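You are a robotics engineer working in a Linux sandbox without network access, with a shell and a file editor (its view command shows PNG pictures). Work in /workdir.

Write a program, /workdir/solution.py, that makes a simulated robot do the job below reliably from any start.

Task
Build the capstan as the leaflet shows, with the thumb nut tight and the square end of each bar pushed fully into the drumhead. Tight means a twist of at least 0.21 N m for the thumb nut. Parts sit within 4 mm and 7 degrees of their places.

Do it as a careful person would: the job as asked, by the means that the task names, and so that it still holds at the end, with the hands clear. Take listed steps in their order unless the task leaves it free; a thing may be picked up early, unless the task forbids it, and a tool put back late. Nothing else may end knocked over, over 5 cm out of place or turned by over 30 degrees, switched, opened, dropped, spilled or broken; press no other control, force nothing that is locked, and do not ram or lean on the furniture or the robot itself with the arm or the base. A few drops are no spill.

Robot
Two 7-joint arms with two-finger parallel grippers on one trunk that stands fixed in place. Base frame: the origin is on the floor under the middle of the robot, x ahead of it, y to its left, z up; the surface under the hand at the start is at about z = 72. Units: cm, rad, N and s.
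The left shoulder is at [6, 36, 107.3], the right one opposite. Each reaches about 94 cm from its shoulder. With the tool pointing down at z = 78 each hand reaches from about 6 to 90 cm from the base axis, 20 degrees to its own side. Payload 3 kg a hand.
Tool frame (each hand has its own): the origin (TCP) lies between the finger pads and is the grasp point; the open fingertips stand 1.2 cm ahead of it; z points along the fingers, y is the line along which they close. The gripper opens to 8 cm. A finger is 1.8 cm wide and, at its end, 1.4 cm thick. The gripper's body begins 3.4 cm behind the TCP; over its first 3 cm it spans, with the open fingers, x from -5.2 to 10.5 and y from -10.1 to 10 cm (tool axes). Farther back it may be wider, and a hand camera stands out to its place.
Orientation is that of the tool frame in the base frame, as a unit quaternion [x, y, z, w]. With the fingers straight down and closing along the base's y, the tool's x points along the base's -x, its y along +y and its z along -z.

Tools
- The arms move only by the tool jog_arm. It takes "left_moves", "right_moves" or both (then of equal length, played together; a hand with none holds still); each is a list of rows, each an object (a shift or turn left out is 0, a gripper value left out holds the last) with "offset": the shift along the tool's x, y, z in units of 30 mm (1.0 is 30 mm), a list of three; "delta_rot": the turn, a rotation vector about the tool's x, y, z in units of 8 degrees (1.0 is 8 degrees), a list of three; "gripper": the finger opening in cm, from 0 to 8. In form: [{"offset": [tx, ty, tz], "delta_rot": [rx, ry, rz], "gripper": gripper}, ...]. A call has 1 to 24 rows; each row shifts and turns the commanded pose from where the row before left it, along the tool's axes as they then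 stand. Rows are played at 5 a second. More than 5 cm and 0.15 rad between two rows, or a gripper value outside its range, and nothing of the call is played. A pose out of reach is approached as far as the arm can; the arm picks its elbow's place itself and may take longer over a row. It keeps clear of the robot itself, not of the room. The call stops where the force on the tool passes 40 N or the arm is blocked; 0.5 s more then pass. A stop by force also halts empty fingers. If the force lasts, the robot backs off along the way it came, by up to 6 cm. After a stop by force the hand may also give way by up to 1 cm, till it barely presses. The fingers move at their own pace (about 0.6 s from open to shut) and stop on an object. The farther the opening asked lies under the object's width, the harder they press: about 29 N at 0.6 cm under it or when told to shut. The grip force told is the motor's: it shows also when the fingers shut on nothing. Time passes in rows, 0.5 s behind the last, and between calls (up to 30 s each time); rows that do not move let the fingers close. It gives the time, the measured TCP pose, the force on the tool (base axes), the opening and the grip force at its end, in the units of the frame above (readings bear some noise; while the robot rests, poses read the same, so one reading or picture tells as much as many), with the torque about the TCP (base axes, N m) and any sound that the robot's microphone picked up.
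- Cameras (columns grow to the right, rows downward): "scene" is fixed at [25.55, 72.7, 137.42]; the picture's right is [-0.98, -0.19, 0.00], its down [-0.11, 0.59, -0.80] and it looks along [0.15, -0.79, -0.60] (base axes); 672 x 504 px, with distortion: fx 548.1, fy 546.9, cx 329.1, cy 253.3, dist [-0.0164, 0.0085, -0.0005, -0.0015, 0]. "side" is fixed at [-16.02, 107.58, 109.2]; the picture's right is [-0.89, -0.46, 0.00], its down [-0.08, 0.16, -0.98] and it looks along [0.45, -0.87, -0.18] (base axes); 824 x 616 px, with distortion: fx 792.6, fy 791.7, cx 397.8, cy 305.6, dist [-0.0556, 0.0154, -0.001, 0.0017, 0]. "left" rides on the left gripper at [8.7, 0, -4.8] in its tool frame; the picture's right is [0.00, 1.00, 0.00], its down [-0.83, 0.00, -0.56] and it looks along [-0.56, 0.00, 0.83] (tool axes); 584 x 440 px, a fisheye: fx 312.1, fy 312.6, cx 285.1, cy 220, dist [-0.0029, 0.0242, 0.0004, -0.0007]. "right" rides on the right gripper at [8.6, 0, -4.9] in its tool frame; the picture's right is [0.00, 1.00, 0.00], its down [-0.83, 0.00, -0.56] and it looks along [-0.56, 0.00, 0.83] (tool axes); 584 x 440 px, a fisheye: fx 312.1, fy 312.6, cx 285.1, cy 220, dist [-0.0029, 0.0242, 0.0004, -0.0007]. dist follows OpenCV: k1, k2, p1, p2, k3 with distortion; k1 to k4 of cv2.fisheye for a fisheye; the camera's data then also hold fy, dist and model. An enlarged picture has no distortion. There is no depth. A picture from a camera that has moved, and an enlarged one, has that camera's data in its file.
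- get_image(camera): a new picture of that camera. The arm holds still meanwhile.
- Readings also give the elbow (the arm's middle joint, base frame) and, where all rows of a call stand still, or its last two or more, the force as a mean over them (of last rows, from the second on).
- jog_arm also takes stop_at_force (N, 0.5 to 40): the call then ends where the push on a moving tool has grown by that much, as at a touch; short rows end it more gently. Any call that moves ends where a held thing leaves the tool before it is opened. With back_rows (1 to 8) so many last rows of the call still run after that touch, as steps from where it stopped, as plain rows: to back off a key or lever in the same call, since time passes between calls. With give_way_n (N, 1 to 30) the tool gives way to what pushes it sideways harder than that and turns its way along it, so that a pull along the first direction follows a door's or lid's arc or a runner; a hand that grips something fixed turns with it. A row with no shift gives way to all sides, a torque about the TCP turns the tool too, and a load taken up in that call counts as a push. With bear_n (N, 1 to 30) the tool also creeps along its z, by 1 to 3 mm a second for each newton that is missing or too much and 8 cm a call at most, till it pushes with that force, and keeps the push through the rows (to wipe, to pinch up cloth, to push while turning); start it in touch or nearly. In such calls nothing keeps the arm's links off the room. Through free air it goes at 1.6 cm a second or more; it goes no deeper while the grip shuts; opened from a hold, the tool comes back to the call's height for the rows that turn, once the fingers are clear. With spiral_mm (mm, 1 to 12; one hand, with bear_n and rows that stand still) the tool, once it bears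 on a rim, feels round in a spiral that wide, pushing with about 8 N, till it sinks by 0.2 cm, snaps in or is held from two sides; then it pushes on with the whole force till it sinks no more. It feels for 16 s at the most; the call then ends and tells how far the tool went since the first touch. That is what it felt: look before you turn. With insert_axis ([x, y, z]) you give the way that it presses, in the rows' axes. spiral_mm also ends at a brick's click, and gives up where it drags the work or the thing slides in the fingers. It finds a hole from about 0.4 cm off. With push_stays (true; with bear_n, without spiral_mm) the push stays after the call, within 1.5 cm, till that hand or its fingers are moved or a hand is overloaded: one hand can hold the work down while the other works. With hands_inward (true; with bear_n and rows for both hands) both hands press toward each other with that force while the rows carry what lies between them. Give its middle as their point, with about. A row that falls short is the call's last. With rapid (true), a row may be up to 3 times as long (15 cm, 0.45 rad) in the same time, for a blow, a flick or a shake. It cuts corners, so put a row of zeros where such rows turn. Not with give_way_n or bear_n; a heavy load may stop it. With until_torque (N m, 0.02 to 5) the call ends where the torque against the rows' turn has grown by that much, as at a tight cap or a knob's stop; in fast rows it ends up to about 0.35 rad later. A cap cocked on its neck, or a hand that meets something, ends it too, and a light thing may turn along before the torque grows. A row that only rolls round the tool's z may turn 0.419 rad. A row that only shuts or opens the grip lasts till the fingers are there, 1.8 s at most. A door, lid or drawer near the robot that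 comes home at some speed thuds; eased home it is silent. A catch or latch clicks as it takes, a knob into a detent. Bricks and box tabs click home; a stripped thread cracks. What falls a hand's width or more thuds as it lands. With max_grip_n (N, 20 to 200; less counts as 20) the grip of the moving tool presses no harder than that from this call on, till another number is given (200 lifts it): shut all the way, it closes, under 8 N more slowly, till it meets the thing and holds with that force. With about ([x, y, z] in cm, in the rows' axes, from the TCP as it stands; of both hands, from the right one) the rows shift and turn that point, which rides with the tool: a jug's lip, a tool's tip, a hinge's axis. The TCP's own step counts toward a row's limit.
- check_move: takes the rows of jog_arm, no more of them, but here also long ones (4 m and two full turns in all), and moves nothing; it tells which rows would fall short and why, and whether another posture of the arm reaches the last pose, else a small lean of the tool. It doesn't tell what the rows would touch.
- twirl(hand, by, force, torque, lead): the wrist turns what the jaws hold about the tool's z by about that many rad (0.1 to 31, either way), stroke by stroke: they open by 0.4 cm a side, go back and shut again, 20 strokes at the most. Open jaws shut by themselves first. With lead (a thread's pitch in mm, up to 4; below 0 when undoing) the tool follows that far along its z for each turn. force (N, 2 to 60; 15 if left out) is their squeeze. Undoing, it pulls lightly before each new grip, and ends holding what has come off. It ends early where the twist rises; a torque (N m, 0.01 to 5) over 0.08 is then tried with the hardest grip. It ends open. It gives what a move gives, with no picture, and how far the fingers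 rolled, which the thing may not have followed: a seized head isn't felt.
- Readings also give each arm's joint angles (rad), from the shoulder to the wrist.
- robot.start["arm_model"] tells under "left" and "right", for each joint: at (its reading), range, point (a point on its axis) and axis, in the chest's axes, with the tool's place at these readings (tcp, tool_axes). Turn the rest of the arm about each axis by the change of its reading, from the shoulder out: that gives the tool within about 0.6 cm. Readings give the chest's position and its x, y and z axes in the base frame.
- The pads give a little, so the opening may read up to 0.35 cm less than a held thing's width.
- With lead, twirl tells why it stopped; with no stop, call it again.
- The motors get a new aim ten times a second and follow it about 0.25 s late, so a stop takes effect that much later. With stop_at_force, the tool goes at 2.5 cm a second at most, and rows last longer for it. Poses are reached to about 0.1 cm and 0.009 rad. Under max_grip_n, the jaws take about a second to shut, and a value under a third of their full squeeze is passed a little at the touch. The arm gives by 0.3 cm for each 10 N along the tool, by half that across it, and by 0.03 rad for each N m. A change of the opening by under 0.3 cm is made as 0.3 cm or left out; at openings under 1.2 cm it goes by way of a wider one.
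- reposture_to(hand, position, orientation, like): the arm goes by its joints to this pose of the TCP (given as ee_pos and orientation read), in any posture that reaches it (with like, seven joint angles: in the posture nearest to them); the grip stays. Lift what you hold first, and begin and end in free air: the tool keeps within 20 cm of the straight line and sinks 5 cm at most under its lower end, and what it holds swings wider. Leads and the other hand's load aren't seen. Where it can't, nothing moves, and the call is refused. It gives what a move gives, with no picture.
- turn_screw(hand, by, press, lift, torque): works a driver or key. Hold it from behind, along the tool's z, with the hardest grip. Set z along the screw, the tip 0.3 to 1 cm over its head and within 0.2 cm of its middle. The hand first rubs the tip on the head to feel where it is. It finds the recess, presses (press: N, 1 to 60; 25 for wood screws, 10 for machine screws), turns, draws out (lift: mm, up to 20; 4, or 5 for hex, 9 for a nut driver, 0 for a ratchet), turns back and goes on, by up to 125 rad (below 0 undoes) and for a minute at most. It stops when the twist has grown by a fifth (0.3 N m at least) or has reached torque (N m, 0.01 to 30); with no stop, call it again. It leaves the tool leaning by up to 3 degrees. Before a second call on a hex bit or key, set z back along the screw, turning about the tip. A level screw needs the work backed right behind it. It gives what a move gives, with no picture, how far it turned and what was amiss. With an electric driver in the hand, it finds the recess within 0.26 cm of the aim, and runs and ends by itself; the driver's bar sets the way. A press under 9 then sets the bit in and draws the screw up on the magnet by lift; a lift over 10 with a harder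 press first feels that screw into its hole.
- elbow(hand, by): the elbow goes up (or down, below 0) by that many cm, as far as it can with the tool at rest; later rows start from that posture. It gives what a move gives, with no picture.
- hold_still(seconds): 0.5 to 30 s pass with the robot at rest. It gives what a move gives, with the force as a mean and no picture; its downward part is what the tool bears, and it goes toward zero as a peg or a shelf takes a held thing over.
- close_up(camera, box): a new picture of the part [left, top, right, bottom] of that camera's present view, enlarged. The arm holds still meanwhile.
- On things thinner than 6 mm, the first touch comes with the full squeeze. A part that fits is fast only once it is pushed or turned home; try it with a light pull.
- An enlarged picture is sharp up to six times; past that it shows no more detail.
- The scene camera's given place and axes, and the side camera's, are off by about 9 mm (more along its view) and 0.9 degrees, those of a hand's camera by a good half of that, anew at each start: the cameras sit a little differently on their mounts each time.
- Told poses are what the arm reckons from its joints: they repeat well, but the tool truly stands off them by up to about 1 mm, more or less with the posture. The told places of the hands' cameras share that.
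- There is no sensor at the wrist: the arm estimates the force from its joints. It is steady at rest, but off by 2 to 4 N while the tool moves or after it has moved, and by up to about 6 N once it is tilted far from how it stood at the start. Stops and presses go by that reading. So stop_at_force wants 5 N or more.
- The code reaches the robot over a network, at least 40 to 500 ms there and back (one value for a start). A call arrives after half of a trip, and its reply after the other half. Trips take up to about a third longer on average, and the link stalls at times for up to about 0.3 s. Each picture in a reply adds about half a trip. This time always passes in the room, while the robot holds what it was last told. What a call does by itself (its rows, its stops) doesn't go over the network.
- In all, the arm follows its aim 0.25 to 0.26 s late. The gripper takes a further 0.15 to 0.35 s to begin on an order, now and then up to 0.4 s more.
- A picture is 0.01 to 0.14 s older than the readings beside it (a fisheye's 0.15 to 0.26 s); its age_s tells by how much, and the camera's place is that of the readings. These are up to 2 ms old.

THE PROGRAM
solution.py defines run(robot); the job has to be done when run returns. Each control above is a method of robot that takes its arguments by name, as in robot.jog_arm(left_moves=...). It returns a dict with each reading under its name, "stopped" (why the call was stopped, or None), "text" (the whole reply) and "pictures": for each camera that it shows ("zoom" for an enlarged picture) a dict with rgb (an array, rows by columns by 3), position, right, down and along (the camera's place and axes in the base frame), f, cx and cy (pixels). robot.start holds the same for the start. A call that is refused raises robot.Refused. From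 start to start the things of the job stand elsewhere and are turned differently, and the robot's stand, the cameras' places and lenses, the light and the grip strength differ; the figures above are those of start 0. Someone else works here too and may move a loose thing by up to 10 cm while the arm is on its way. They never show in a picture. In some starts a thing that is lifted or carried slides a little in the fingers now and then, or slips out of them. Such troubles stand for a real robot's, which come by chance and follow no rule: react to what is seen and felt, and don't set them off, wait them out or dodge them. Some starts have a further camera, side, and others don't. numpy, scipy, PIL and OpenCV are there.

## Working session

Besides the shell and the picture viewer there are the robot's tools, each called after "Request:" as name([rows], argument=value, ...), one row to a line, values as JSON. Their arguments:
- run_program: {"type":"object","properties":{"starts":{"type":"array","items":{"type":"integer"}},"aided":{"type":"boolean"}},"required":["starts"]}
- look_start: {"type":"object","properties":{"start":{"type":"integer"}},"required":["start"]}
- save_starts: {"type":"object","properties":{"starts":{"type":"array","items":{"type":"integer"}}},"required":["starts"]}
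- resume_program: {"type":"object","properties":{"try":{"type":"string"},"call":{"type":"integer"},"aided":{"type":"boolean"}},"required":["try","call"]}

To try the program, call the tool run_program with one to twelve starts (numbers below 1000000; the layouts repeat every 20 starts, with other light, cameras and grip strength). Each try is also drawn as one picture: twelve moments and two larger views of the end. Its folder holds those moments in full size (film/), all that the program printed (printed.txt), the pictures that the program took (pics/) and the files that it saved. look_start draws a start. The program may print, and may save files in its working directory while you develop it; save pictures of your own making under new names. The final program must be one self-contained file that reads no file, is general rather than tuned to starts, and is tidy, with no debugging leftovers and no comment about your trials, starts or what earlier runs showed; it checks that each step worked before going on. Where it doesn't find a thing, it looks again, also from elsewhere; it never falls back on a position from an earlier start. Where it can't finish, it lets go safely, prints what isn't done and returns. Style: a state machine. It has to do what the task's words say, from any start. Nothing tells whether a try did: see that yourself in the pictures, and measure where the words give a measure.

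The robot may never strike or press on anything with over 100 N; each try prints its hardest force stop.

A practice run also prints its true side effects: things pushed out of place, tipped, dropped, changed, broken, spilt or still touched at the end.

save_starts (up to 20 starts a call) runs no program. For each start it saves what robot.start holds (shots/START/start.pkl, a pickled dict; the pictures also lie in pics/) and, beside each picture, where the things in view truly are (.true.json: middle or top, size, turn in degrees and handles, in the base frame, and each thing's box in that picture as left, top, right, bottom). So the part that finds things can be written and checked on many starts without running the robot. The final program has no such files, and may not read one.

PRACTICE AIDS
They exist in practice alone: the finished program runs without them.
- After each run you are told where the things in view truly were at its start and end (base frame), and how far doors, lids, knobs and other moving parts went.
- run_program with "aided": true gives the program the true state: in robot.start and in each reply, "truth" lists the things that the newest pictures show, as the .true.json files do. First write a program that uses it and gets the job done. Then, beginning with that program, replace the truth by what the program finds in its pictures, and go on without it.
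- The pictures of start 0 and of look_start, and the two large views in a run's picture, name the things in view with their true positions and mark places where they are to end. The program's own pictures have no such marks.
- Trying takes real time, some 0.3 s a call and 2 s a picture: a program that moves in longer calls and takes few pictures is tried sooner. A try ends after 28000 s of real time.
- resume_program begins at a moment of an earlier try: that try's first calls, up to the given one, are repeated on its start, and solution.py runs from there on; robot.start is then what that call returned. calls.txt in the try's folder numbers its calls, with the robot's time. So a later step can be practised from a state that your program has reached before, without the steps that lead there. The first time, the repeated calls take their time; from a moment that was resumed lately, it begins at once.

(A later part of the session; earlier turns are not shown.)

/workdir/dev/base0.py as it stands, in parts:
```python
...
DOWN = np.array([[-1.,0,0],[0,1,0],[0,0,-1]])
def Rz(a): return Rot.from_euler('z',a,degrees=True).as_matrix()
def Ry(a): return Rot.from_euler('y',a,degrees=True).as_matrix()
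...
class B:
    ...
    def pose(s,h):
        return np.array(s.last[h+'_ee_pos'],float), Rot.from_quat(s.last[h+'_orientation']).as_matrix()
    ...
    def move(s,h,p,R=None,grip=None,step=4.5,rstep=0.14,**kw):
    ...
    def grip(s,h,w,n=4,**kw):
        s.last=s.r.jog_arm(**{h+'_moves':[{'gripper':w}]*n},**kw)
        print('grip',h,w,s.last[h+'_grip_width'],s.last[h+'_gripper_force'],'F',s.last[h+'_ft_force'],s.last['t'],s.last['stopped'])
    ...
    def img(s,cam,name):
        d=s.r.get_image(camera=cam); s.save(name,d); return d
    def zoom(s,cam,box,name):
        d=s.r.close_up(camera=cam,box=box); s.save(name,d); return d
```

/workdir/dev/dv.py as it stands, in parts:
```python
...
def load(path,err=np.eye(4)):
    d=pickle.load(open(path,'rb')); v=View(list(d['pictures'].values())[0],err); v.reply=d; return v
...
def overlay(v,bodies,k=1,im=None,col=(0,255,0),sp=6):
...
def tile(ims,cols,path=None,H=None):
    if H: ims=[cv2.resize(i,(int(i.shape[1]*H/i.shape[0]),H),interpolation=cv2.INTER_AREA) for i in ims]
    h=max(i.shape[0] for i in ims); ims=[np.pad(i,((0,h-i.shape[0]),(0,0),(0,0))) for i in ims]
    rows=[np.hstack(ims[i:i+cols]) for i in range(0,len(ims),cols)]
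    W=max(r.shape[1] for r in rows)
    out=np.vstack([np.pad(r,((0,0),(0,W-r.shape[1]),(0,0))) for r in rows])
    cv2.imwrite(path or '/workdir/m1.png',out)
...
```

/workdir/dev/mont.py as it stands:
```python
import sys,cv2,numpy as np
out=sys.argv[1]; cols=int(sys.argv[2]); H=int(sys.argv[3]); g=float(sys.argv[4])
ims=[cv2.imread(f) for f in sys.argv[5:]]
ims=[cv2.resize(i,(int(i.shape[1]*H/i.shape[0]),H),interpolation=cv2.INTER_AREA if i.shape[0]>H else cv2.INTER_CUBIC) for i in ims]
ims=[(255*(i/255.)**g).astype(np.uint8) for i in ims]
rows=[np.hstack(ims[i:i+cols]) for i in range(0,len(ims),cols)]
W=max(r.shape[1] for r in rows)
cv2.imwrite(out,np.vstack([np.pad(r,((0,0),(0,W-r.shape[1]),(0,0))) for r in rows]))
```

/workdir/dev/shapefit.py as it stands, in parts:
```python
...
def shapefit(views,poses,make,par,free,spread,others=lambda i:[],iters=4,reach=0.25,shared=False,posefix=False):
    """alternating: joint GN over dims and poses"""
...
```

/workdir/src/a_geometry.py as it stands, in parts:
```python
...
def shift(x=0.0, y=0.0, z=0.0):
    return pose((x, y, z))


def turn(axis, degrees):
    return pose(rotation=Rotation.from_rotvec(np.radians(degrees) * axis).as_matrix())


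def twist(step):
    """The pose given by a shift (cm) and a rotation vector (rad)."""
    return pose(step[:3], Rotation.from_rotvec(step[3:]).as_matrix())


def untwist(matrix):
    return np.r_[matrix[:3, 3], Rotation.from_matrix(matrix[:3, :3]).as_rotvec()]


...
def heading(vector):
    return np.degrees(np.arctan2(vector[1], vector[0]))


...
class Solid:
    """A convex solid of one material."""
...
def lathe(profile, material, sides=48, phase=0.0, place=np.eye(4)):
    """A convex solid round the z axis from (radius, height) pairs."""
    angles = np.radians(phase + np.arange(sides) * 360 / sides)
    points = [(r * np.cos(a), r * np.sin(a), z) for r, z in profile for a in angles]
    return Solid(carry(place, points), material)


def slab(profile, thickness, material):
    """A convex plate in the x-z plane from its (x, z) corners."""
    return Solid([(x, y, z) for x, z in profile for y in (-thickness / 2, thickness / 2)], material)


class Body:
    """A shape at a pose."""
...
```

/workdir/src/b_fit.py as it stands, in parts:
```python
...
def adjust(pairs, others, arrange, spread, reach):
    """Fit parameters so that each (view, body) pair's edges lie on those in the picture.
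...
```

View /workdir/m1.png

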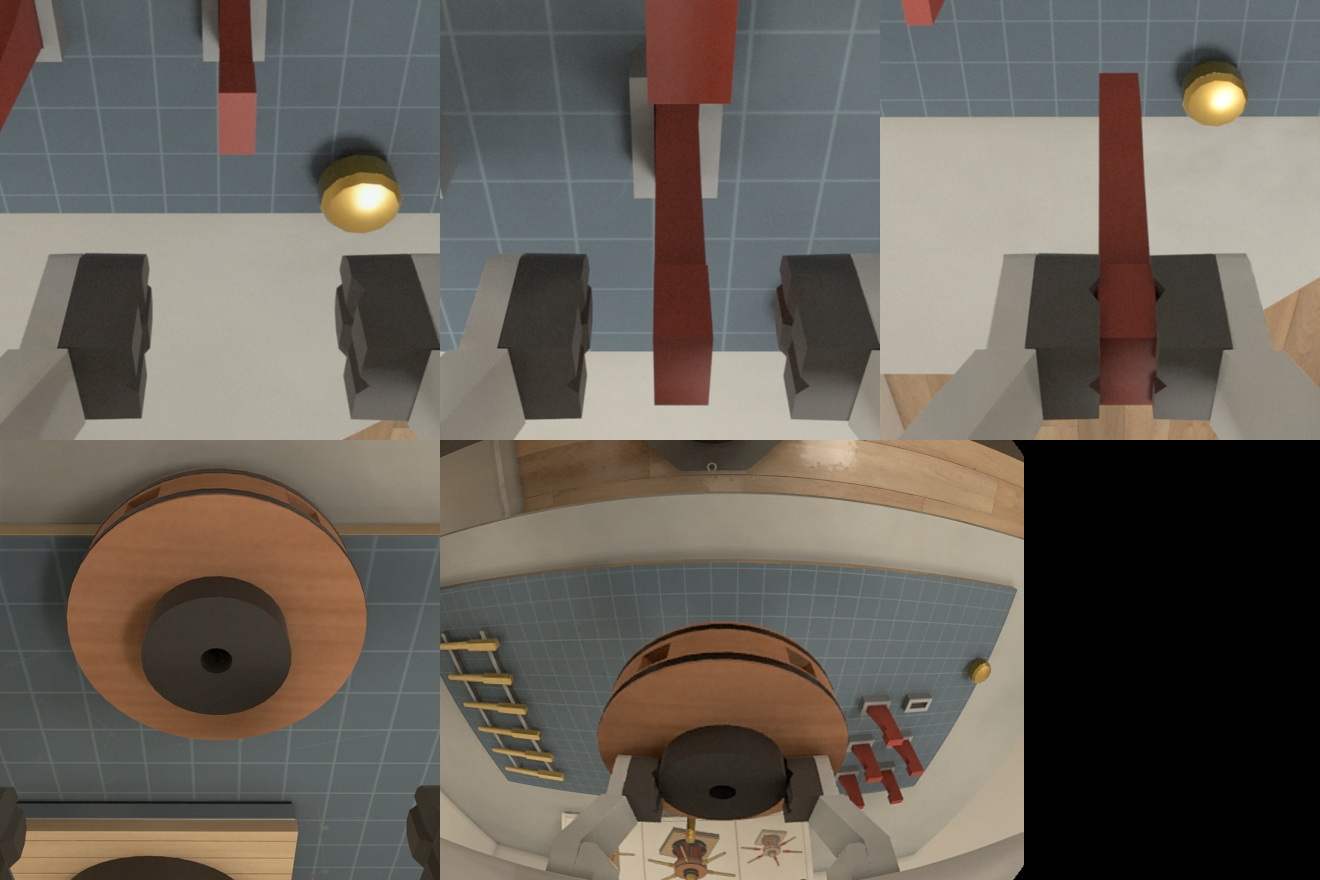

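View /workdir/m2.png

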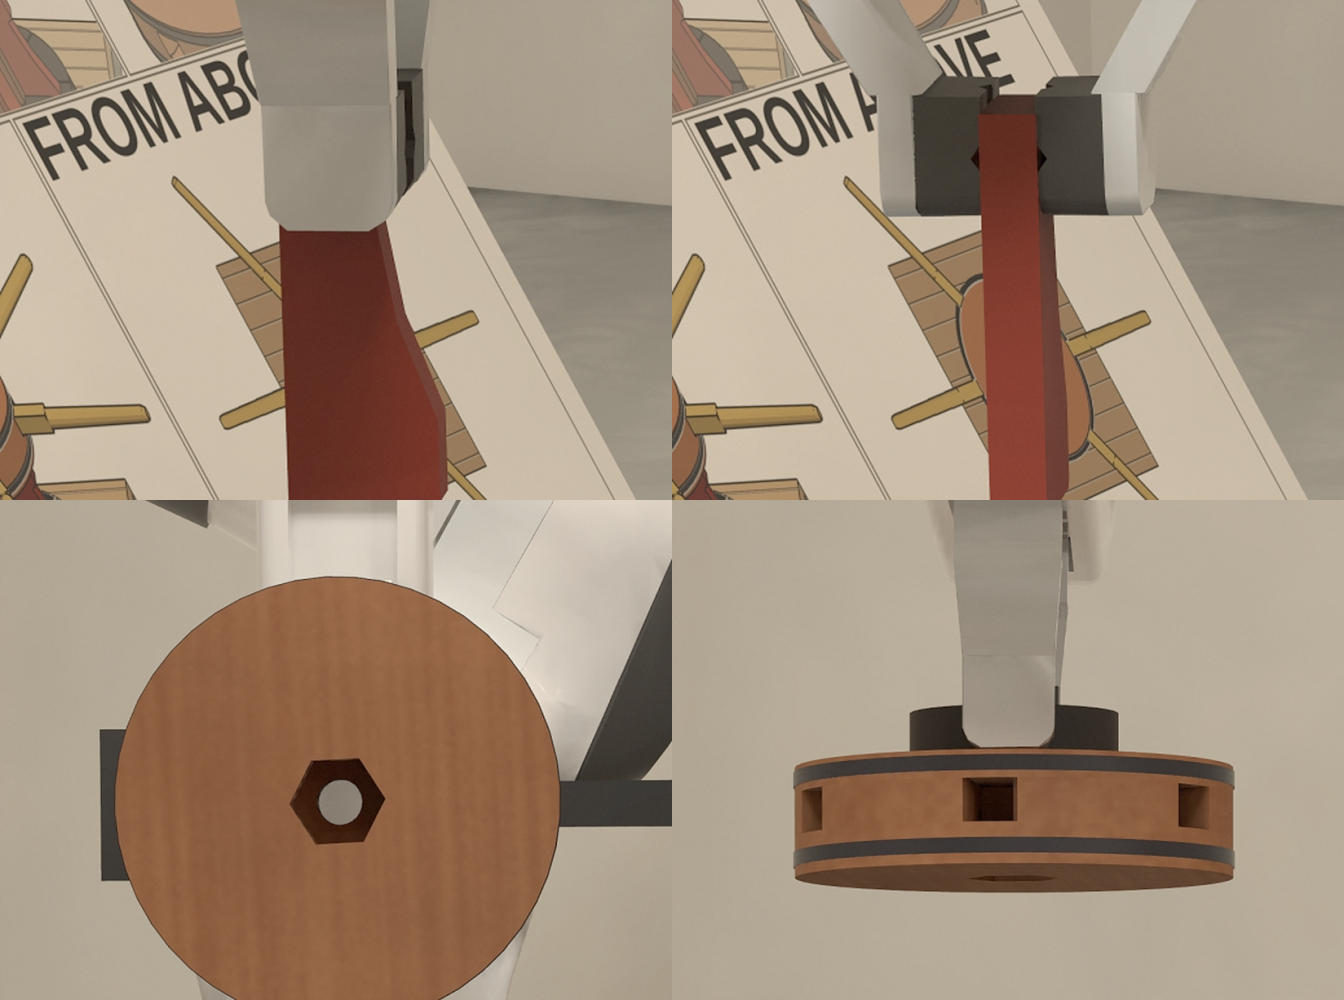

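```bash
cd /workdir; cat dev/base0.py - > solution.py <<'EOF'
def proj(c,P):
    q=np.array([c['right'],c['down'],c['along']])@(np.array(P)-c['position'])
    if c.get('model')=='fisheye':
        r=np.hypot(q[0],q[1]); th=np.arctan2(r,q[2]); 
        return np.array([c['cx']+c['f']*th*q[0]/r,c['cy']+c['f']*th*q[1]/r])
    return np.array([c['cx']+c['f']*q[0]/q[2],c['cy']+c['f']*q[1]/q[2]])
def run(robot):
    b=B(robot)
    np.set_printoptions(precision=2,suppress=True)
    side=robot.start['pictures']['side']
    def sz(P,w,name):
        u=proj(side,P); b.zoom('side',[int(u[0]-w),int(u[1]-w*.75),int(u[0]+w),int(u[1]+w*.75)],name)
    b.move('right',[40,-40,105],DOWN)
    b.move('left',[48,22,92],Rz(30)@DOWN)
    p0,R0=b.pose('left')
    def st(tag):
        p,R=b.pose('left'); print(tag,R0.T@(p-p0),np.degrees(Rot.from_matrix(R0.T@R).as_rotvec()))
    c=0
    for d in [0.025]*12+[-0.025]*12:
        c+=d; b.last=robot.jog_arm(left_moves=[{'offset':[d/3,0,0]}]); st(f'x {c:.3f}')
    for d in (0.47,-0.47,1.03,-1.03,2.2,-2.2,4.1,-4.1,4.13,-4.13):
        b.last=robot.jog_arm(left_moves=[{'offset':[0,d/3,0]}]); st(f'y {d:.3f}')
    for d in (0.47,-0.47,4.1,-4.1):
        b.last=robot.jog_arm(left_moves=[{'offset':[0,0,d/3]}]); st(f'z {d:.3f}')
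    for d in (0.1,-0.1):
        b.last=robot.jog_arm(left_moves=[{'offset':[0,0,d/3]}]*15); st(f'z15 {d:.3f}')
    for d in (0.1,-0.1):
        b.last=robot.jog_arm(left_moves=[{'offset':[0,0,d/3]}]*15,stop_at_force=10); st(f'z15f {d:.3f}')
    c=0
    for d in [0.12]*8+[-0.12]*8:
        c+=d; b.last=robot.jog_arm(left_moves=[{'delta_rot':[d/8,0,0]}]); st(f'rx {c:.3f}')
    for d in (8,-8,5,-5):
        b.last=robot.jog_arm(left_moves=[{'delta_rot':[0,0,d/8]}]); st(f'rz {d:.3f}')
    R=Rz(90)@DOWN
    b.move('left',[43.46,24.2,84],R,grip=3)
    b.move('left',[43.46,24.2,78.4],R,step=1.5)
    b.grip('left',0)
    b.move('left',[43.46,24.2,90],R)
    b.move('left',[43.46,24.2,92],Rz(32)@DOWN)
    sz([43.46,24.2,88.6],48,'whelp_flat')
    b.move('left',[43.46,24.2,92],Rz(122)@DOWN)
    sz([43.46,24.2,88.6],48,'whelp_edge')
    b.move('left',[45,40,105],DOWN)
    R=Rz(-90)@DOWN
    b.move('right',[43.9,-22,82],R,grip=3)
    b.zoom('right',[185,20,385,300],'bar_pre')
    b.move('right',[43.9,-22.6,74.3],R,step=1.5)
    b.grip('right',0)
    b.move('right',[43.9,-22.6,90],R)
    b.img('right','bar_heldf')
    b.move('right',[43.9,-5,92],Rz(30)@DOWN)
    sz([43.9,-5,92],60,'bar_side')
EOF
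```

```text
(no output)
```

Request:
run_program(starts=[0])

```text
start 0: the program ran to its end; ended at 97 s after 81 calls; force stops 0; side effects: capstan whelp5 is still touched; capstan bar3 is still touched; picture: runs/006_start0/film.png
truly, at the start (base frame, cm): capstan whelp middle [55.5, 18.5, 75.8], turned -90.0 degrees; capstan whelp middle [55.5, 24.0, 75.8], turned -90.0 degrees; capstan whelp middle [49.5, 18.5, 75.8], turned -90.0 degrees; capstan whelp middle [49.5, 24.0, 75.8], turned -90.0 degrees; capstan whelp middle [43.5, 18.5, 75.8], turned -90.0 degrees; capstan whelp middle [43.5, 24.0, 75.8], turned -90.0 degrees; drumhead middle [31.8, 3.1, 74.5], turned 87.0 degrees; capstan bar middle [56.5, -24.0, 74.1], turned -90.0 degrees; capstan bar middle [52.3, -24.0, 74.1], turned -90.0 degrees; capstan bar middle [48.1, -24.0, 74.1], turned -90.0 degrees; capstan bar middle [43.9, -24.0, 74.1], turned -90.0 degrees; capstan bar middle [39.7, -24.0, 74.1], turned -90.0 degrees; capstan bar middle [35.5, -24.0, 74.1], turned -90.0 degrees; thumb nut middle [39.1, 31.1, 73.8], turned -21.0 degrees; capstan barrel middle [49.0, 0.0, 78.7], turned -90.0 degrees; capstan leaflet middle [78.0, -4.0, 85.3], turned -81.0 degrees
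truly, at the end (base frame, cm): capstan whelp middle [55.5, 18.5, 75.8], turned -90.0 degrees; capstan whelp middle [55.5, 24.0, 75.8], turned -90.0 degrees; capstan whelp middle [49.5, 18.5, 75.8], turned -90.0 degrees; capstan whelp middle [49.5, 24.0, 75.8], turned -90.0 degrees; capstan whelp middle [43.5, 18.5, 75.8], turned -90.0 degrees; capstan whelp middle [44.7, 40.0, 102.5], turned -180.0 degrees; drumhead middle [31.8, 3.1, 74.5], turned 87.0 degrees; capstan bar middle [56.5, -24.0, 74.1], turned -90.0 degrees; capstan bar middle [52.3, -24.0, 74.1], turned -90.0 degrees; capstan bar middle [48.1, -24.0, 74.1], turned -90.0 degrees; capstan bar middle [45.2, -4.3, 91.9], turned 29.0 degrees; capstan bar middle [39.7, -24.0, 74.1], turned -90.0 degrees; capstan bar middle [35.5, -24.0, 74.1], turned -90.0 degrees; thumb nut middle [39.1, 31.1, 73.8], turned -21.0 degrees; capstan barrel middle [49.0, 0.0, 78.7], turned -90.0 degrees; capstan board middle [46.0, 0.0, 72.9], turned -90.0 degrees
5  1.43] [-0.03  0.11  0.22]
z15f -0.100 [-0.1  -0.02 -0.04] [-0.03  0.11  0.22]
rx 0.120 [-0.1  -0.02 -0.03] [-0.03  0.11  0.22]
rx 0.240 [-0.1  -0.02 -0.03] [-0.03  0.11  0.22]
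rx 0.360 [-0.12 -0.02 -0.03] [0.41 0.23 0.22]
rx 0.480 [-0.11 -0.02 -0.03] [0.41 0.23 0.22]
rx 0.600 [-0.11 -0.02 -0.03] [0.41 0.23 0.22]
rx 0.720 [-0.11 -0.02 -0.03] [0.41 0.23 0.22]
rx 0.840 [-0.11 -0.02 -0.03] [0.41 0.23 0.22]
rx 0.960 [-0.11 -0.01 -0.03] [0.97 0.38 0.22]
rx 0.840 [-0.11 -0.01 -0.03] [0.97 0.38 0.22]
rx 0.720 [-0.11 -0.01 -0.03] [0.97 0.38 0.22]
rx 0.600 [-0.11 -0.02 -0.03] [0.41 0.23 0.22]
rx 0.480 [-0.11 -0.02 -0.03] [0.41 0.23 0.22]
rx 0.360 [-0.11 -0.02 -0.03] [0.41 0.23 0.22]
rx 0.240 [-0.11 -0.02 -0.03] [0.41 0.23 0.22]
rx 0.120 [-0.1  -0.02 -0.03] [-0.03  0.11  0.36]
rx 0.000 [-0.11 -0.03 -0.03] [-0.03  0.11  0.22]
rz 8.000 [-0.11 -0.03 -0.03] [-0.01  0.11  7.87]
rz -8.000 [-0.1  -0.02 -0.03] [-0.03  0.11  0.  ]
rz 5.000 [-0.1  -0.03 -0.03] [-0.02  0.11  5.2 ]
rz -5.000 [-0.09 -0.04 -0.03] [-0.03  0.11  0.11]
move left [43.46 24.2  84.  ] err [-0.11  0.    0.02] [-0.16 -0.16  0.32] F [-1.6, 0.6, -2.5] M [-0.04, -0.33, 0.06] w 2.99 t 70.0 None []
move left [43.46 24.2  78.4 ] err [ 0.05  0.01 -0.08] [ 0.32 -0.    0.  ] F [-1.7, 0.4, -1.0] M [-0.11, -0.2, 0.0] w 2.99 t 71.4 None []
grip left 0 0.77 28.8 F [-1.8, 0.5, -1.0] 73.3 None
move left [43.46 24.2  90.  ] err [0.1  0.04 0.02] [-0.16  0.49  0.  ] F [-2.7, 1.9, -2.5] M [-0.25, -0.44, -0.05] w 0.77 t 74.5 None []
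move left [43.46 24.2  92.  ] err [0.01 0.05 0.01] [-0.22 -0.06  0.05] F [-0.5, 0.2, -3.5] M [-0.13, -0.15, -0.16] w 0.77 t 76.8 None []
move left [43.46 24.2  92.  ] err [-0.04  0.03  0.  ] [ 0.2  -0.11 -0.41] F [-0.2, 1.2, -3.7] M [-0.08, -0.14, 0.11] w 0.77 t 80.2 None []
move left [ 45.  40. 105.] err [-0.05  0.04 -0.03] [-0.11  0.23  0.46] F [-1.0, 0.7, -3.7] M [-0.23, -0.27, -0.13] w 0.77 t 84.3 None []
move right [ 43.9 -22.   82. ] err [ 0.02 -0.04  0.06] [ 0.16  0.   -0.32] F [0.6, -0.7, 0.5] M [0.1, 0.05, 0.02] w 2.97 t 87.3 None []
move right [ 43.9 -22.6  74.3] err [-0.01 -0.02  0.03] [-0.16 -0.    0.32] F [0.4, 0.3, 0.0] M [-0.23, -0.07, 0.06] w 2.97 t 89.4 None []
grip right 0 0.73 29.2 F [0.4, 0.2, 0.0] 91.2 None
move right [ 43.9 -22.6  90. ] err [-0.01  0.   -0.06] [-0.24 -0.08  0.08] F [0.9, 0.3, 0.0] M [0.09, 0.08, -0.06] w 0.73 t 92.8 None []
move right [43.9 -5.  92. ] err [0.14 0.06 0.14] [ 0.19  0.17 -0.45] F [0.1, -0.8, 0.2] M [0.13, -0.04, -0.05] w 0.73 t 96.7 None []
```

```bash
cd /workdir/runs/006_start0; sed -n 3,44p printed.txt | cut -c1-60 | paste - - ;  python3 ../../dev/mont.py /workdir/m2.png 3 400 0.7 whelp_flat_zoom.png whelp_edge_zoom.png bar_pre_zoom.png bar_heldf_right.png bar_side_zoom.png
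```

```text
x 0.025 [-0.04 -0.03 -0.04] [-0.03  0.11  0.22]	x 0.050 [-0.04 -0.03 -0.05] [-0.03  0.11  0.22]
x 0.075 [-0.04 -0.03 -0.05] [-0.03  0.11  0.22]	x 0.100 [-0.04 -0.03 -0.05] [-0.03  0.11  0.22]
x 0.125 [-0.04 -0.03 -0.05] [-0.03  0.11  0.22]	x 0.150 [ 0.06 -0.   -0.05] [-0.03  0.11  0.22]
x 0.175 [ 0.05  0.01 -0.05] [-0.03  0.11  0.22]	x 0.200 [ 0.05  0.01 -0.05] [-0.03  0.11  0.22]
x 0.225 [ 0.05  0.01 -0.05] [-0.03  0.11  0.22]	x 0.250 [ 0.05  0.01 -0.05] [-0.03  0.11  0.22]
x 0.275 [ 0.05  0.01 -0.05] [-0.03  0.11  0.22]	x 0.300 [ 0.15  0.03 -0.05] [-0.03  0.11  0.22]
x 0.275 [ 0.14  0.04 -0.05] [-0.03  0.11  0.22]	x 0.250 [ 0.14  0.04 -0.05] [-0.03  0.11  0.22]
x 0.225 [ 0.06  0.02 -0.03] [-0.03  0.11  0.22]	x 0.200 [ 0.06  0.02 -0.03] [-0.03  0.11  0.22]
x 0.175 [ 0.06  0.02 -0.03] [-0.03  0.11  0.22]	x 0.150 [ 0.06  0.01 -0.04] [-0.03  0.11  0.22]
x 0.125 [ 0.06  0.02 -0.03] [-0.03  0.11  0.22]	x 0.100 [-0.03 -0.02 -0.05] [-0.03  0.11  0.22]
x 0.075 [-0.03 -0.03 -0.06] [-0.03  0.11  0.22]	x 0.050 [-0.03 -0.03 -0.06] [-0.03  0.11  0.22]
x 0.025 [-0.03 -0.03 -0.05] [-0.03  0.11  0.22]	x 0.000 [-0.03 -0.03 -0.05] [-0.03  0.11  0.22]
y 0.470 [-0.12  0.51 -0.02] [-0.03  0.11  0.22]	y -0.470 [-0.04  0.03 -0.04] [-0.03  0.11  0.36]
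y 1.030 [-0.1   1.04 -0.06] [0.08 0.14 0.22]	y -1.030 [-0.08 -0.01 -0.03] [-0.03  0.11  0.36]
y 2.200 [-0.08  2.2  -0.04] [0.08 0.14 0.22]	y -2.200 [-0.07 -0.06 -0.05] [-0.14  0.08  0.36]
y 4.100 [-0.1   4.1  -0.07] [0.08 0.14 0.22]	y -4.100 [-0.07  0.02  0.  ] [-0.14  0.08  0.36]
y 4.130 [-0.08  4.17 -0.03] [0.11 0.03 0.36]	y -4.130 [-0.11 -0.03 -0.03] [-0.14  0.08  0.22]
z 0.470 [-0.11 -0.04  0.4 ] [-0.03  0.11  0.22]	z -0.470 [-0.08 -0.   -0.02] [-0.03  0.11  0.22]
z 4.100 [-0.13  0.01  4.09] [-0.03  0.11  0.22]	z -4.100 [-0.1   0.01 -0.02] [-0.03  0.11  0.22]
z15 0.100 [-0.11  0.    1.43] [-0.03  0.11  0.22]	z15 -0.100 [-0.11  0.02 -0.03] [-0.03  0.11  0.22]
z15f 0.100 [-0.11 -0.05  1.43] [-0.03  0.11  0.22]	z15f -0.100 [-0.1  -0.02 -0.04] [-0.03  0.11  0.22]
```

View /workdir/m2.png

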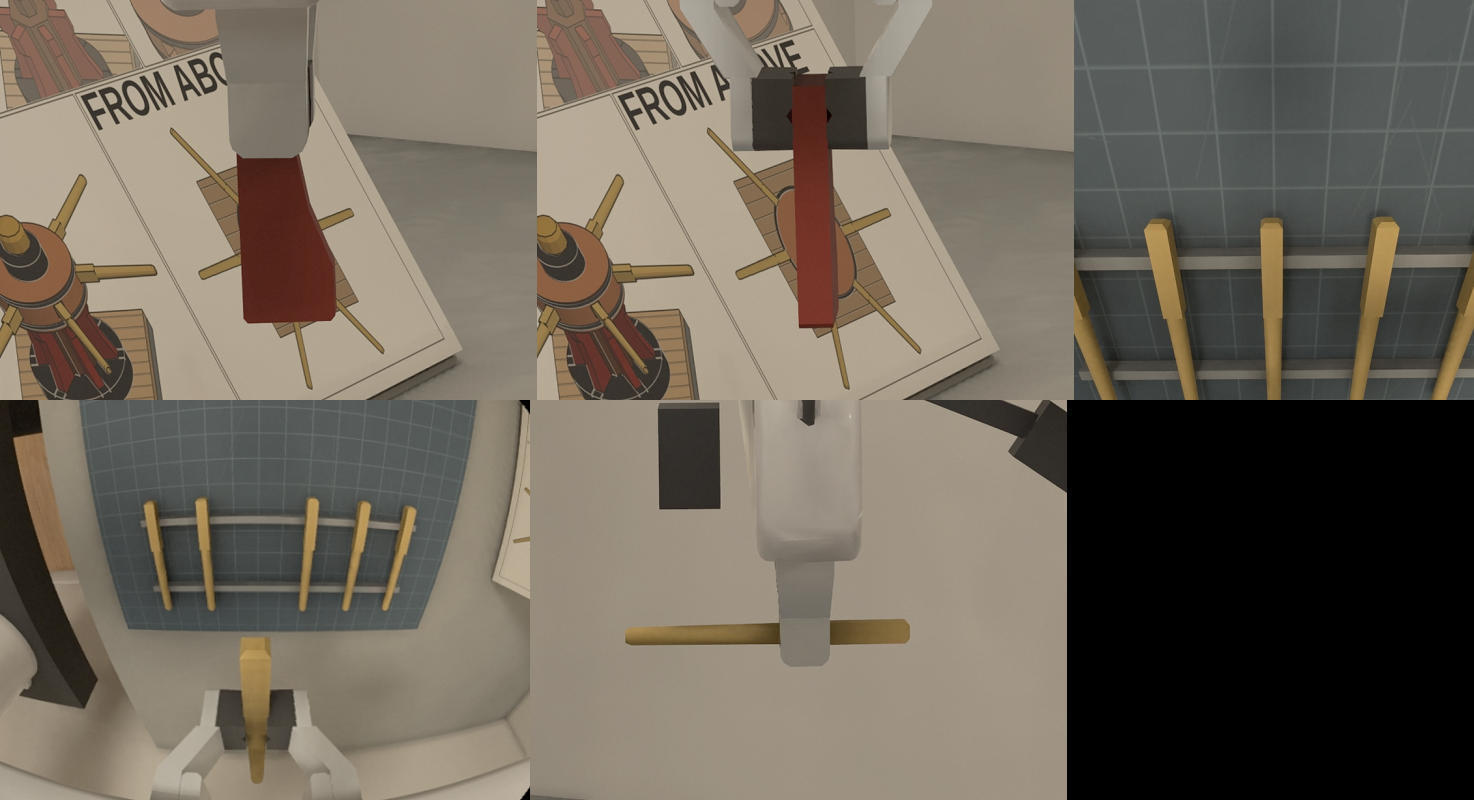

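```bash
cd /workdir/dev; cat > t5.py <<'EOF'
from shapefit import *
D=pickle.load(open('D0left.pkl','rb'))
def whelp(top=1.6,z1=4.7,z2=4.3,w2=1.3,z3=2.8,w3=1.6,z4=1.3,foot=2.2,ch=0.1,th=0.8,H=5.8):
    return [slab([(ch,0),(foot-ch,0),(foot,ch),(foot,z4),(w3,z3),(0,z3),(0,ch)],th,'red'),
            slab([(0,z3),(w3,z3),(w2,z2),(0,z2)],th,'red'),
            slab([(0,z2),(w2,z2),(top,z1),(top,H),(0,H)],th,'red')]
if __name__=='__main__':
    par=dict(top=1.6,z1=4.7,z2=4.3,w2=1.3,z3=2.8,w3=1.6,z4=1.3,foot=2.2,ch=0.1,th=0.8,H=5.8)
    v1=load('../runs/002_start0/whelps_side.pkl'); v2=load('../runs/003_start0/w2z.pkl',D); v3=load('../runs/006_start0/whelp_flat.pkl')
    W=lambda x,y: shift(x,y+1.1,72.9)@turn(Z,-90)
    ims=[];vs=[];Ts=[]
    hold=[box((-.45,2.65),(-.85,.85),(0,1.0),'holder')]
    bs=[Body(whelp(),W(x,y)) for x in (43.5,49.5,55.5) for y in (18.5,24)]
    for b in bs: b.pose=shift(-0.3,0,-1)@b.pose
    for k in (0,1,3,5):
        print(fit([v1],bs[k],bs,[.5,.5,.5,0,0,0],0.8),bs[k].position); vs.append(v1); Ts.append(bs[k].pose)
    b=Body(whelp(),shift(43.46,24.2,92-5.5-1)@turn(Z,32+180)@shift(-0.9))
    print(fit([v3],b,[],[1,1,1,2,2,2],1.0),b.position); vs.append(v3);Ts.append(b.pose)
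    par,Ts=shapefit(vs,Ts,whelp,par,['top','z1','z2','w2','z3','w3','z4','foot'],[.3,.3,.3,1,1,1],others=lambda i:[Body(hold,Ts[i])] if i<4 else [],reach=0.3,iters=6)
    ims=[overlay(v1,[Body(whelp(**par),T) for T in Ts[:4]]),overlay(v3,[Body(whelp(**par),Ts[4])])]
    tile(ims,2)
EOF
python3 t5.py
```

```text
0.6638655462184874 [43.26  19.628 72.043]
0.6565656565656566 [43.269 25.137 72.066]
0.5531914893617021 [49.245 25.134 72.024]
0.6864406779661016 [55.248 25.105 71.973]
0.5562130177514792 [44.371 24.203 85.638]
med res 0.068 {'top': '1.640+-0.009', 'z1': '4.610+-0.015', 'z2': '4.395+-0.014', 'w2': '1.308+-0.008', 'z3': '2.661+-0.025', 'w3': '1.602+-0.010', 'z4': '1.291+-0.020', 'foot': '2.112+-0.010'}
```

View /workdir/m1.png

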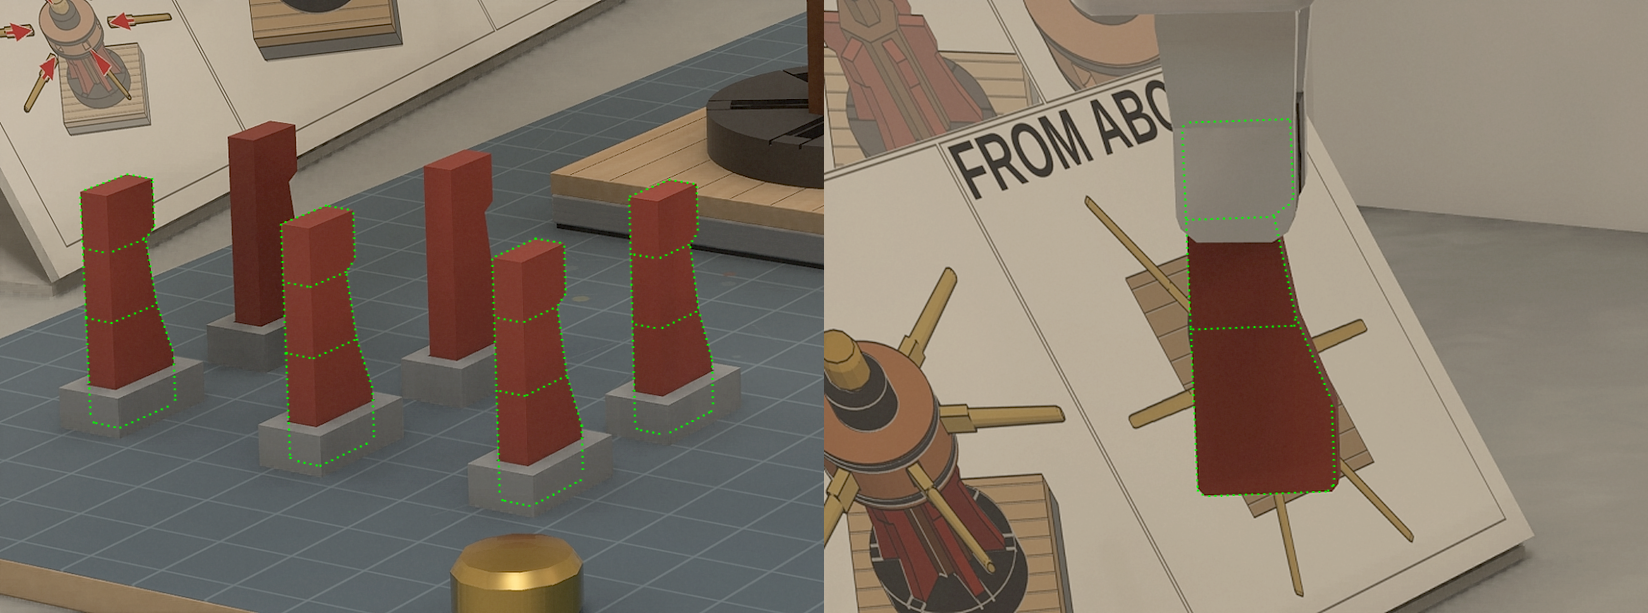

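```bash
cd /workdir; cat dev/base0.py - > solution.py <<'EOF'
def proj(c,P):
    q=np.array([c['right'],c['down'],c['along']])@(np.array(P)-c['position'])
    r=np.hypot(q[0],q[1]); th=np.arctan2(r,q[2]); 
    return np.array([c['cx']+c['f']*th*q[0]/r,c['cy']+c['f']*th*q[1]/r])
def run(robot):
    b=B(robot)
    def view(h,C,yaw,tilt,dist,size,name,zmin=0):
        C=np.array(C,float)
        R=Rz(yaw)@Ry(tilt)@DOWN
        p=C-R@(np.array([8.7,0,-4.8])+dist*np.array([-.56,0,.83]))
        p[2]=max(p[2],zmin)
        b.move(h,p,R)
        zoomat(h,C,size,name)
    def zoomat(h,C,size,name):
        p,R=b.pose(h)
        c=dict(robot.start['pictures'][h]); c.update(position=p+R@np.array([8.7,0,-4.8]),right=R[:,1],down=R@[-.827,0,-.562],along=R@[-.562,0,.827])
        u=proj(c,C); w=312*size/np.linalg.norm(C-c['position'])
        b.zoom(h,[int(max(0,u[0]-w)),int(max(0,u[1]-w)),int(min(583,u[0]+w)),int(min(439,u[1]+w))],name)
    b.move('left',[45,40,105],DOWN)
    for i,(yaw,tilt,dist) in enumerate([(0,0,22),(0,30,22),(-90,0,22),(-90,25,22),(90,0,22),(90,25,22),(0,-10,25)]):
        view('right',[49,0,75],yaw,tilt,dist,10,f'cal{i}',89)
    for i,(yaw,tilt) in enumerate([(0,0),(0,30),(60,-20),(120,-20),(90,0)]):
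        view('right',[31.8,3.1,75],yaw,tilt,16,6,f'drum{i}',80)
    b.move('right',[40,-15,92],DOWN)
    for i,(yaw,tilt) in enumerate([(0,0),(0,30),(0,-25),(90,0),(150,-15)]):
        view('right',[35.5,-24,74.1],yaw,tilt,15,6,f'bar{i}',79)
    b.move('right',[40,-15,92],DOWN)
    for i,(yaw,tilt) in enumerate([(0,-25),(-30,-15),(30,-20),(90,-5),(-90,-5)]):
        view('left',[43.5,24,76.3],yaw,tilt,15,4,f'whelp{i}',84)
    for i,(yaw,tilt) in enumerate([(0,30),(0,-10),(-60,-25),(-90,-5)]):
        view('left',[39.1,31.1,73.8],yaw,tilt,15,2.6,f'nut{i}',82)
    R=Rz(90)@DOWN
    b.move('left',[43.46,24.3,86],R,grip=3)
    b.move('left',[43.46,24.3,78.5],R,step=1.5)
    b.grip('left',0)
    b.move('left',[43.46,24.3,92],R)
    b.move('left',[43,14,96],DOWN)
    for i,(yaw,tilt) in enumerate([(90,-45),(70,-45),(110,-40)]):
        view('right',[43,14,93.5],yaw,tilt,24,4.2,f'held{i}')
    b.move('right',[40,-25,92],DOWN)
    b.move('left',[43,24,96],DOWN)
    zoomat('left',np.array([43,24,93.5]),4,'own')
EOF
```

```text
(no output)
```

Request:
run_program(starts=[0])

```text
start 0: the program ran to its end; ended at 110 s after 69 calls; force stops 0; side effects: capstan whelp5 is still touched; picture: runs/007_start0/film.png
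truly, at the start (base frame, cm): capstan whelp middle [55.5, 18.5, 75.8], turned -90.0 degrees; capstan whelp middle [55.5, 24.0, 75.8], turned -90.0 degrees; capstan whelp middle [49.5, 18.5, 75.8], turned -90.0 degrees; capstan whelp middle [49.5, 24.0, 75.8], turned -90.0 degrees; capstan whelp middle [43.5, 18.5, 75.8], turned -90.0 degrees; capstan whelp middle [43.5, 24.0, 75.8], turned -90.0 degrees; drumhead middle [31.8, 3.1, 74.5], turned 87.0 degrees; capstan bar middle [56.5, -24.0, 74.1], turned -90.0 degrees; capstan bar middle [52.3, -24.0, 74.1], turned -90.0 degrees; capstan bar middle [48.1, -24.0, 74.1], turned -90.0 degrees; capstan bar middle [43.9, -24.0, 74.1], turned -90.0 degrees; capstan bar middle [39.7, -24.0, 74.1], turned -90.0 degrees; capstan bar middle [35.5, -24.0, 74.1], turned -90.0 degrees; thumb nut middle [39.1, 31.1, 73.8], turned -21.0 degrees; capstan barrel middle [49.0, 0.0, 78.7], turned -90.0 degrees; capstan leaflet middle [78.0, -4.0, 85.3], turned -81.0 degrees
truly, at the end (base frame, cm): capstan whelp middle [55.5, 18.5, 75.8], turned -90.0 degrees; capstan whelp middle [55.5, 24.0, 75.8], turned -90.0 degrees; capstan whelp middle [49.5, 18.5, 75.8], turned -90.0 degrees; capstan whelp middle [49.5, 24.0, 75.8], turned -90.0 degrees; capstan whelp middle [43.5, 18.5, 75.8], turned -90.0 degrees; capstan whelp middle [42.6, 24.0, 93.4], turned -180.0 degrees; drumhead middle [31.8, 3.1, 74.5], turned 87.0 degrees; capstan bar middle [56.5, -24.0, 74.1], turned -90.0 degrees; capstan bar middle [52.3, -24.0, 74.1], turned -90.0 degrees; capstan bar middle [48.1, -24.0, 74.1], turned -90.0 degrees; capstan bar middle [43.9, -24.0, 74.1], turned -90.0 degrees; capstan bar middle [39.7, -24.0, 74.1], turned -90.0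 degrees; capstan bar middle [35.5, -24.0, 74.1], turned -90.0 degrees; thumb nut middle [39.1, 31.1, 73.8], turned -21.0 degrees; capstan barrel middle [49.0, 0.0, 78.7], turned -90.0 degrees; capstan board middle [46.0, 0.0, 72.9], turned -90.0 degrees
] M [-0.17, -0.19, -0.24] w 8.01 t 59.1 None []
move left [42.04 24.85 84.  ] err [-0.116 -0.005 -0.02 ] [ 0.23 -0.28  0.23] F [-0.1, 2.3, -2.2] M [-0.34, -0.09, -0.01] w 8.01 t 62.4 None []
move left [41.48 22.83 84.  ] err [-0.068  0.177 -0.07 ] [-0.17 -0.   -1.7 ] F [-0.5, 1.1, -2.9] M [-0.16, -0.18, -0.15] w 8.01 t 65.6 None []
move left [43.5  23.63 84.  ] err [-0.05  -0.082  0.   ] [-0.14  0.   -0.08] F [0.1, 0.0, -2.4] M [-0.04, -0.04, -0.06] w 8.01 t 68.2 None []
move left [43.5  24.37 84.  ] err [0.02  0.002 0.07 ] [ 0.06  0.08 -0.08] F [0.8, 2.3, -1.8] M [-0.26, -0.08, -0.06] w 8.01 t 73.7 None []
move left [43.18 31.1  82.  ] err [ 0.015 -0.03  -0.07 ] [-0.19  0.02  0.17] F [-0.2, 1.2, -3.3] M [-0.06, -0.02, 0.14] w 8.01 t 77.0 None []
move left [38.07 31.1  82.  ] err [0.033 0.06  0.04 ] [ 0.13 -0.44 -0.22] F [-1.8, 2.2, -3.0] M [-0.22, -0.31, -0.1] w 8.01 t 79.6 None []
move left [37.62 33.66 82.  ] err [-0.069  0.026 -0.01 ] [-0.04  0.07 -0.13] F [-1.0, 3.1, -4.2] M [-0.48, -0.24, -0.13] w 8.01 t 82.0 None []
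move left [39.1  31.47 82.  ] err [ 0.05  -0.058 -0.01 ] [ 0.13  0.32 -0.01] F [-1.0, 2.1, -1.6] M [-0.2, -0.09, -0.03] w 8.01 t 84.0 None []
move left [43.46 24.3  86.  ] err [0.   0.02 0.11] [-0.16 -0.16  0.65] F [-1.2, 1.4, -4.5] M [-0.21, -0.07, -0.09] w 2.99 t 89.4 None []
move left [43.46 24.3  78.5 ] err [ 0.03  0.   -0.09] [-0.16  0.   -0.16] F [-2.4, 1.1, -3.6] M [-0.24, -0.33, -0.03] w 2.99 t 91.3 None []
grip left 0 0.77 29.5 F [-1.6, 1.8, -3.7] 93.1 None
move left [43.46 24.3  92.  ] err [-0.01  0.09  0.05] [-0.32  0.   -0.16] F [-2.9, 2.1, -3.6] M [-0.31, -0.27, -0.09] w 0.77 t 94.7 None []
move left [43. 14. 96.] err [ 0.    0.   -0.03] [ 0.23 -0.34  0.34] F [-2.7, 2.2, -2.4] M [-0.21, -0.27, -0.05] w 0.77 t 97.8 None []
move right [ 4.3000e+01 -4.0000e-02  1.0084e+02] err [-0.07  -0.017  0.07 ] [0.08 0.33 0.49] F [0.2, -1.0, -2.0] M [0.26, 0.23, -0.22] w 8.01 t 101.1 None []
move right [ 38.2    0.8  100.84] err [ 0.133 -0.034 -0.09 ] [ 0.1  -0.19 -0.44] F [1.7, 0.0, -1.0] M [0.17, 0.19, 0.04] w 8.01 t 102.6 None []
move right [ 47.57   1.46 102.04] err [-0.086  0.005  0.014] [-0.14  0.15  0.25] F [0.0, -2.0, -1.2] M [0.38, 0.32, -0.23] w 8.01 t 104.8 None []
move right [ 40. -25.  92.] err [-0.02  0.03 -0.03] [ 0.23 -0.34 -0.34] F [1.1, -0.4, 0.7] M [0.02, 0.27, 0.08] w 8.01 t 108.6 None []
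move left [43. 24. 96.] err [-0.1   0.04 -0.01] [-0.34  0.34  0.23] F [1.0, -1.0, -2.0] M [0.15, -0.07, 0.13] w 0.77 t 109.9 None []
```

```bash
cd /workdir/dev; cat > t6.py <<'EOF'
from shapefit import *
from t5 import whelp
r='../runs/007_start0/'
DL=pickle.load(open('D0left.pkl','rb'))
B0=shift(49,0,72.9)@turn(Z,-90)
vs=[load(r+f'cal{i}.pkl') for i in range(7)]
b=Body(BARREL,B0); out={}
def arrange(x):
    D=twist(x[:6]); out['D']=D; b.pose=B0@twist(x[6:])
    for v in vs: v.pose=v.told@D
s=adjust([(v,b) for v in vs],[],arrange,[.6,.6,.6,.01,.01,.01,.5,.5,.5,.003,.003,.02],1.2)
DR=out['D']; pickle.dump(DR,open('D0right.pkl','wb')); print(s,untwist(DR),b.position)
ims=[]
# whelp
vs=[load(r+f'held{i}.pkl',DR) for i in range(3)]
T=shift(43.7,13.8,90.5)@turn(Z,180)
fing=Body([box((-1,1),(-2,2),(-3,1.3),'hand')],shift(43,13.8,96)@turn(Y,180))
Ts=[]
for v in vs:
    w=Body(whelp(),T); print(fit([v],w,[fing],[.5,.5,.5,2,2,2],0.6),w.position); Ts.append(w.pose)
hold=[box((-.45,2.65),(-.85,.85),(0,1.0),'holder')]
for i in range(5):
    v=load(r+f'whelp{i}.pkl',DL); w=Body(whelp(),shift(43.46,25.3,72.94)@turn(Z,-90)); print(fit([v],w,[Body(hold,w.pose)],[.1,.1,.1,.3,.3,.3],0.3),w.position)
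    if i<3: vs.append(v); Ts.append(w.pose)
par=dict(top=1.6,z1=4.7,z2=4.3,w2=1.3,z3=2.8,w3=1.6,z4=1.3,foot=2.2,ch=0.1,th=0.8,H=5.8)
par,Ts=shapefit(vs,Ts,whelp,par,['top','z1','z2','w2','z3','w3','z4','foot','ch','th'],[.05,.05,.05,.3,.3,.3],others=lambda i:[fing] if i<3 else [Body(hold,Ts[i])],reach=0.15,iters=5)
ims+=[overlay(vs[i],[Body(whelp(**par),Ts[i])]) for i in (0,3)]
# drum
def drum(R=4.4,H=2.2,rh=2.1,a=0.12,b=0.42,c=1.78,d=2.08,e=0.02):
    return [lathe([(R-e,0),(R-e,H)],'drum',64),lathe([(R,a),(R,b)],'iron',64),lathe([(R,c),(R,d)],'iron',64),lathe([(rh,H),(rh,3.3)],'iron',48)]
vs=[load(r+f'drum{i}.pkl',DR) for i in range(5)]
d=Body(drum(),shift(31.8,3.1,72.9)); print(fit(vs,d,[],[.5,.5,.5,1,1,0],0.6),d.position)
par=dict(R=4.4,H=2.2,rh=2.1,a=0.12,b=0.42,c=1.78,d=2.08,e=0.02)
par,Ts=shapefit(vs,[d.pose]*5,drum,par,['R','H','rh','a','b','c','d'],[.03,.03,.03,.1,.1,0],reach=0.15,iters=5)
ims+=[overlay(vs[i],[Body(drum(**par),Ts[i])],sp=12) for i in (3,)]
# nut
def nut(R=1.4,a=0.3,b=1.45,rt=1.1,rc=0.9):
    return [lathe([(R,a),(R,b),(rt,1.8)],'brass',14),lathe([(rc,0),(rc,a)],'brass',14)]
vs=[load(r+f'nut{i}.pkl',DL) for i in range(4)]
d=Body(nut(),shift(39.1,31.3,72.9)@turn(Z,-21)); print(fit(vs,d,[],[.5,.5,.5,0,0,10],0.6),d.position,heading(d.pose[:3,0]))
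par=dict(R=1.4,a=0.3,b=1.45,rt=1.1,rc=0.9)
par,Ts=shapefit(vs,[d.pose]*4,nut,par,['R','a','b','rt'],[.03,.03,.03,.1,.1,1],reach=0.15,iters=5)
ims+=[overlay(vs[i],[Body(nut(**par),Ts[i])],sp=12) for i in (0,2)]
# bar
def bar(sq=4.2,w=0.4,ch=0.15,wt=0.3,r0=0.39,r1=0.33,L=10.4,e=0.2):
    return [Solid([(x,a*s,b*s) for x,s in ((0,wt),(ch,w),(sq,w)) for a in (-1,1) for b in (-1,1)],'ash'),
            lathe([(r0,sq),(r1,L-e),(r1-0.15,L)],'ash',20,place=turn(Y,90))]
vs=[load(r+f'bar{i}.pkl',DR) for i in range(5)]
d=Body(bar(),shift(35.5,-18.8,74.1)@turn(Z,-90)); print(fit(vs,d,[],[.5,.5,.5,1,1,1],0.6),d.position,heading(d.pose[:3,0]))
par=dict(sq=4.2,w=0.4,ch=0.15,wt=0.3,r0=0.39,r1=0.33,L=10.4,e=0.2)
par,Ts=shapefit(vs,[d.pose]*5,bar,par,['sq','w','ch','wt','r0','r1','L','e'],[.03,.03,.03,.1,.1,.1],reach=0.15,iters=5)
ims+=[overlay(vs[i],[Body(bar(**par),Ts[i])],sp=12) for i in (0,)]
tile(ims,3,H=520)
EOF
python3 t6.py
```

```text
0.6726764065899907 [ 0.035 -0.192 -0.306 -0.003  0.003 -0.004] [48.883  0.126 72.71 ]
0.8020833333333334 [43.66  13.793 90.536]
0.781021897810219 [43.724 14.218 90.356]
0.717741935483871 [43.65  14.107 90.463]
0.5692307692307692 [43.481 25.27  72.938]
0.6140350877192983 [43.452 25.269 72.965]
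0.7073170731707317 [43.473 25.281 72.954]
0.85 [43.428 25.242 72.97 ]
0.8454545454545455 [43.457 25.289 72.97 ]
med res 0.059 {'top': '1.665+-0.003', 'z1': '4.602+-0.006', 'z2': '4.400+-0.010', 'w2': '1.315+-0.004', 'z3': '2.690+-0.014', 'w3': '1.616+-0.004', 'z4': '1.296+-0.008', 'foot': '2.143+-0.003', 'ch': '0.114+-0.004', 'th': '0.800+-0.004'}
0.6690355329949239 [31.675  3.196 72.813]
med res 0.139 {'R': '4.405+-0.002', 'H': '2.207+-0.003', 'rh': '2.092+-0.001', 'a': '0.035+-0.005', 'b': '0.071+-0.188', 'c': '1.785+-0.004', 'd': '2.177+-0.003'}
0.25891677675033026 [39.07  31.301 72.795] -20.833555561853547
med res 0.819 {'R': '1.383+-0.002', 'a': '0.532+-0.005', 'b': '1.481+-0.006', 'rt': '1.177+-0.005'}
0.6231343283582089 [ 35.363 -18.757  73.942] -89.61975398722474
med res 0.075 {'sq': '4.172+-0.010', 'w': '0.403+-0.001', 'ch': '0.153+-0.012', 'wt': '0.265+-0.012', 'r0': '0.400+-0.001', 'r1': '0.328+-0.001', 'L': '10.383+-0.010', 'e': '0.172+-0.013'}
```

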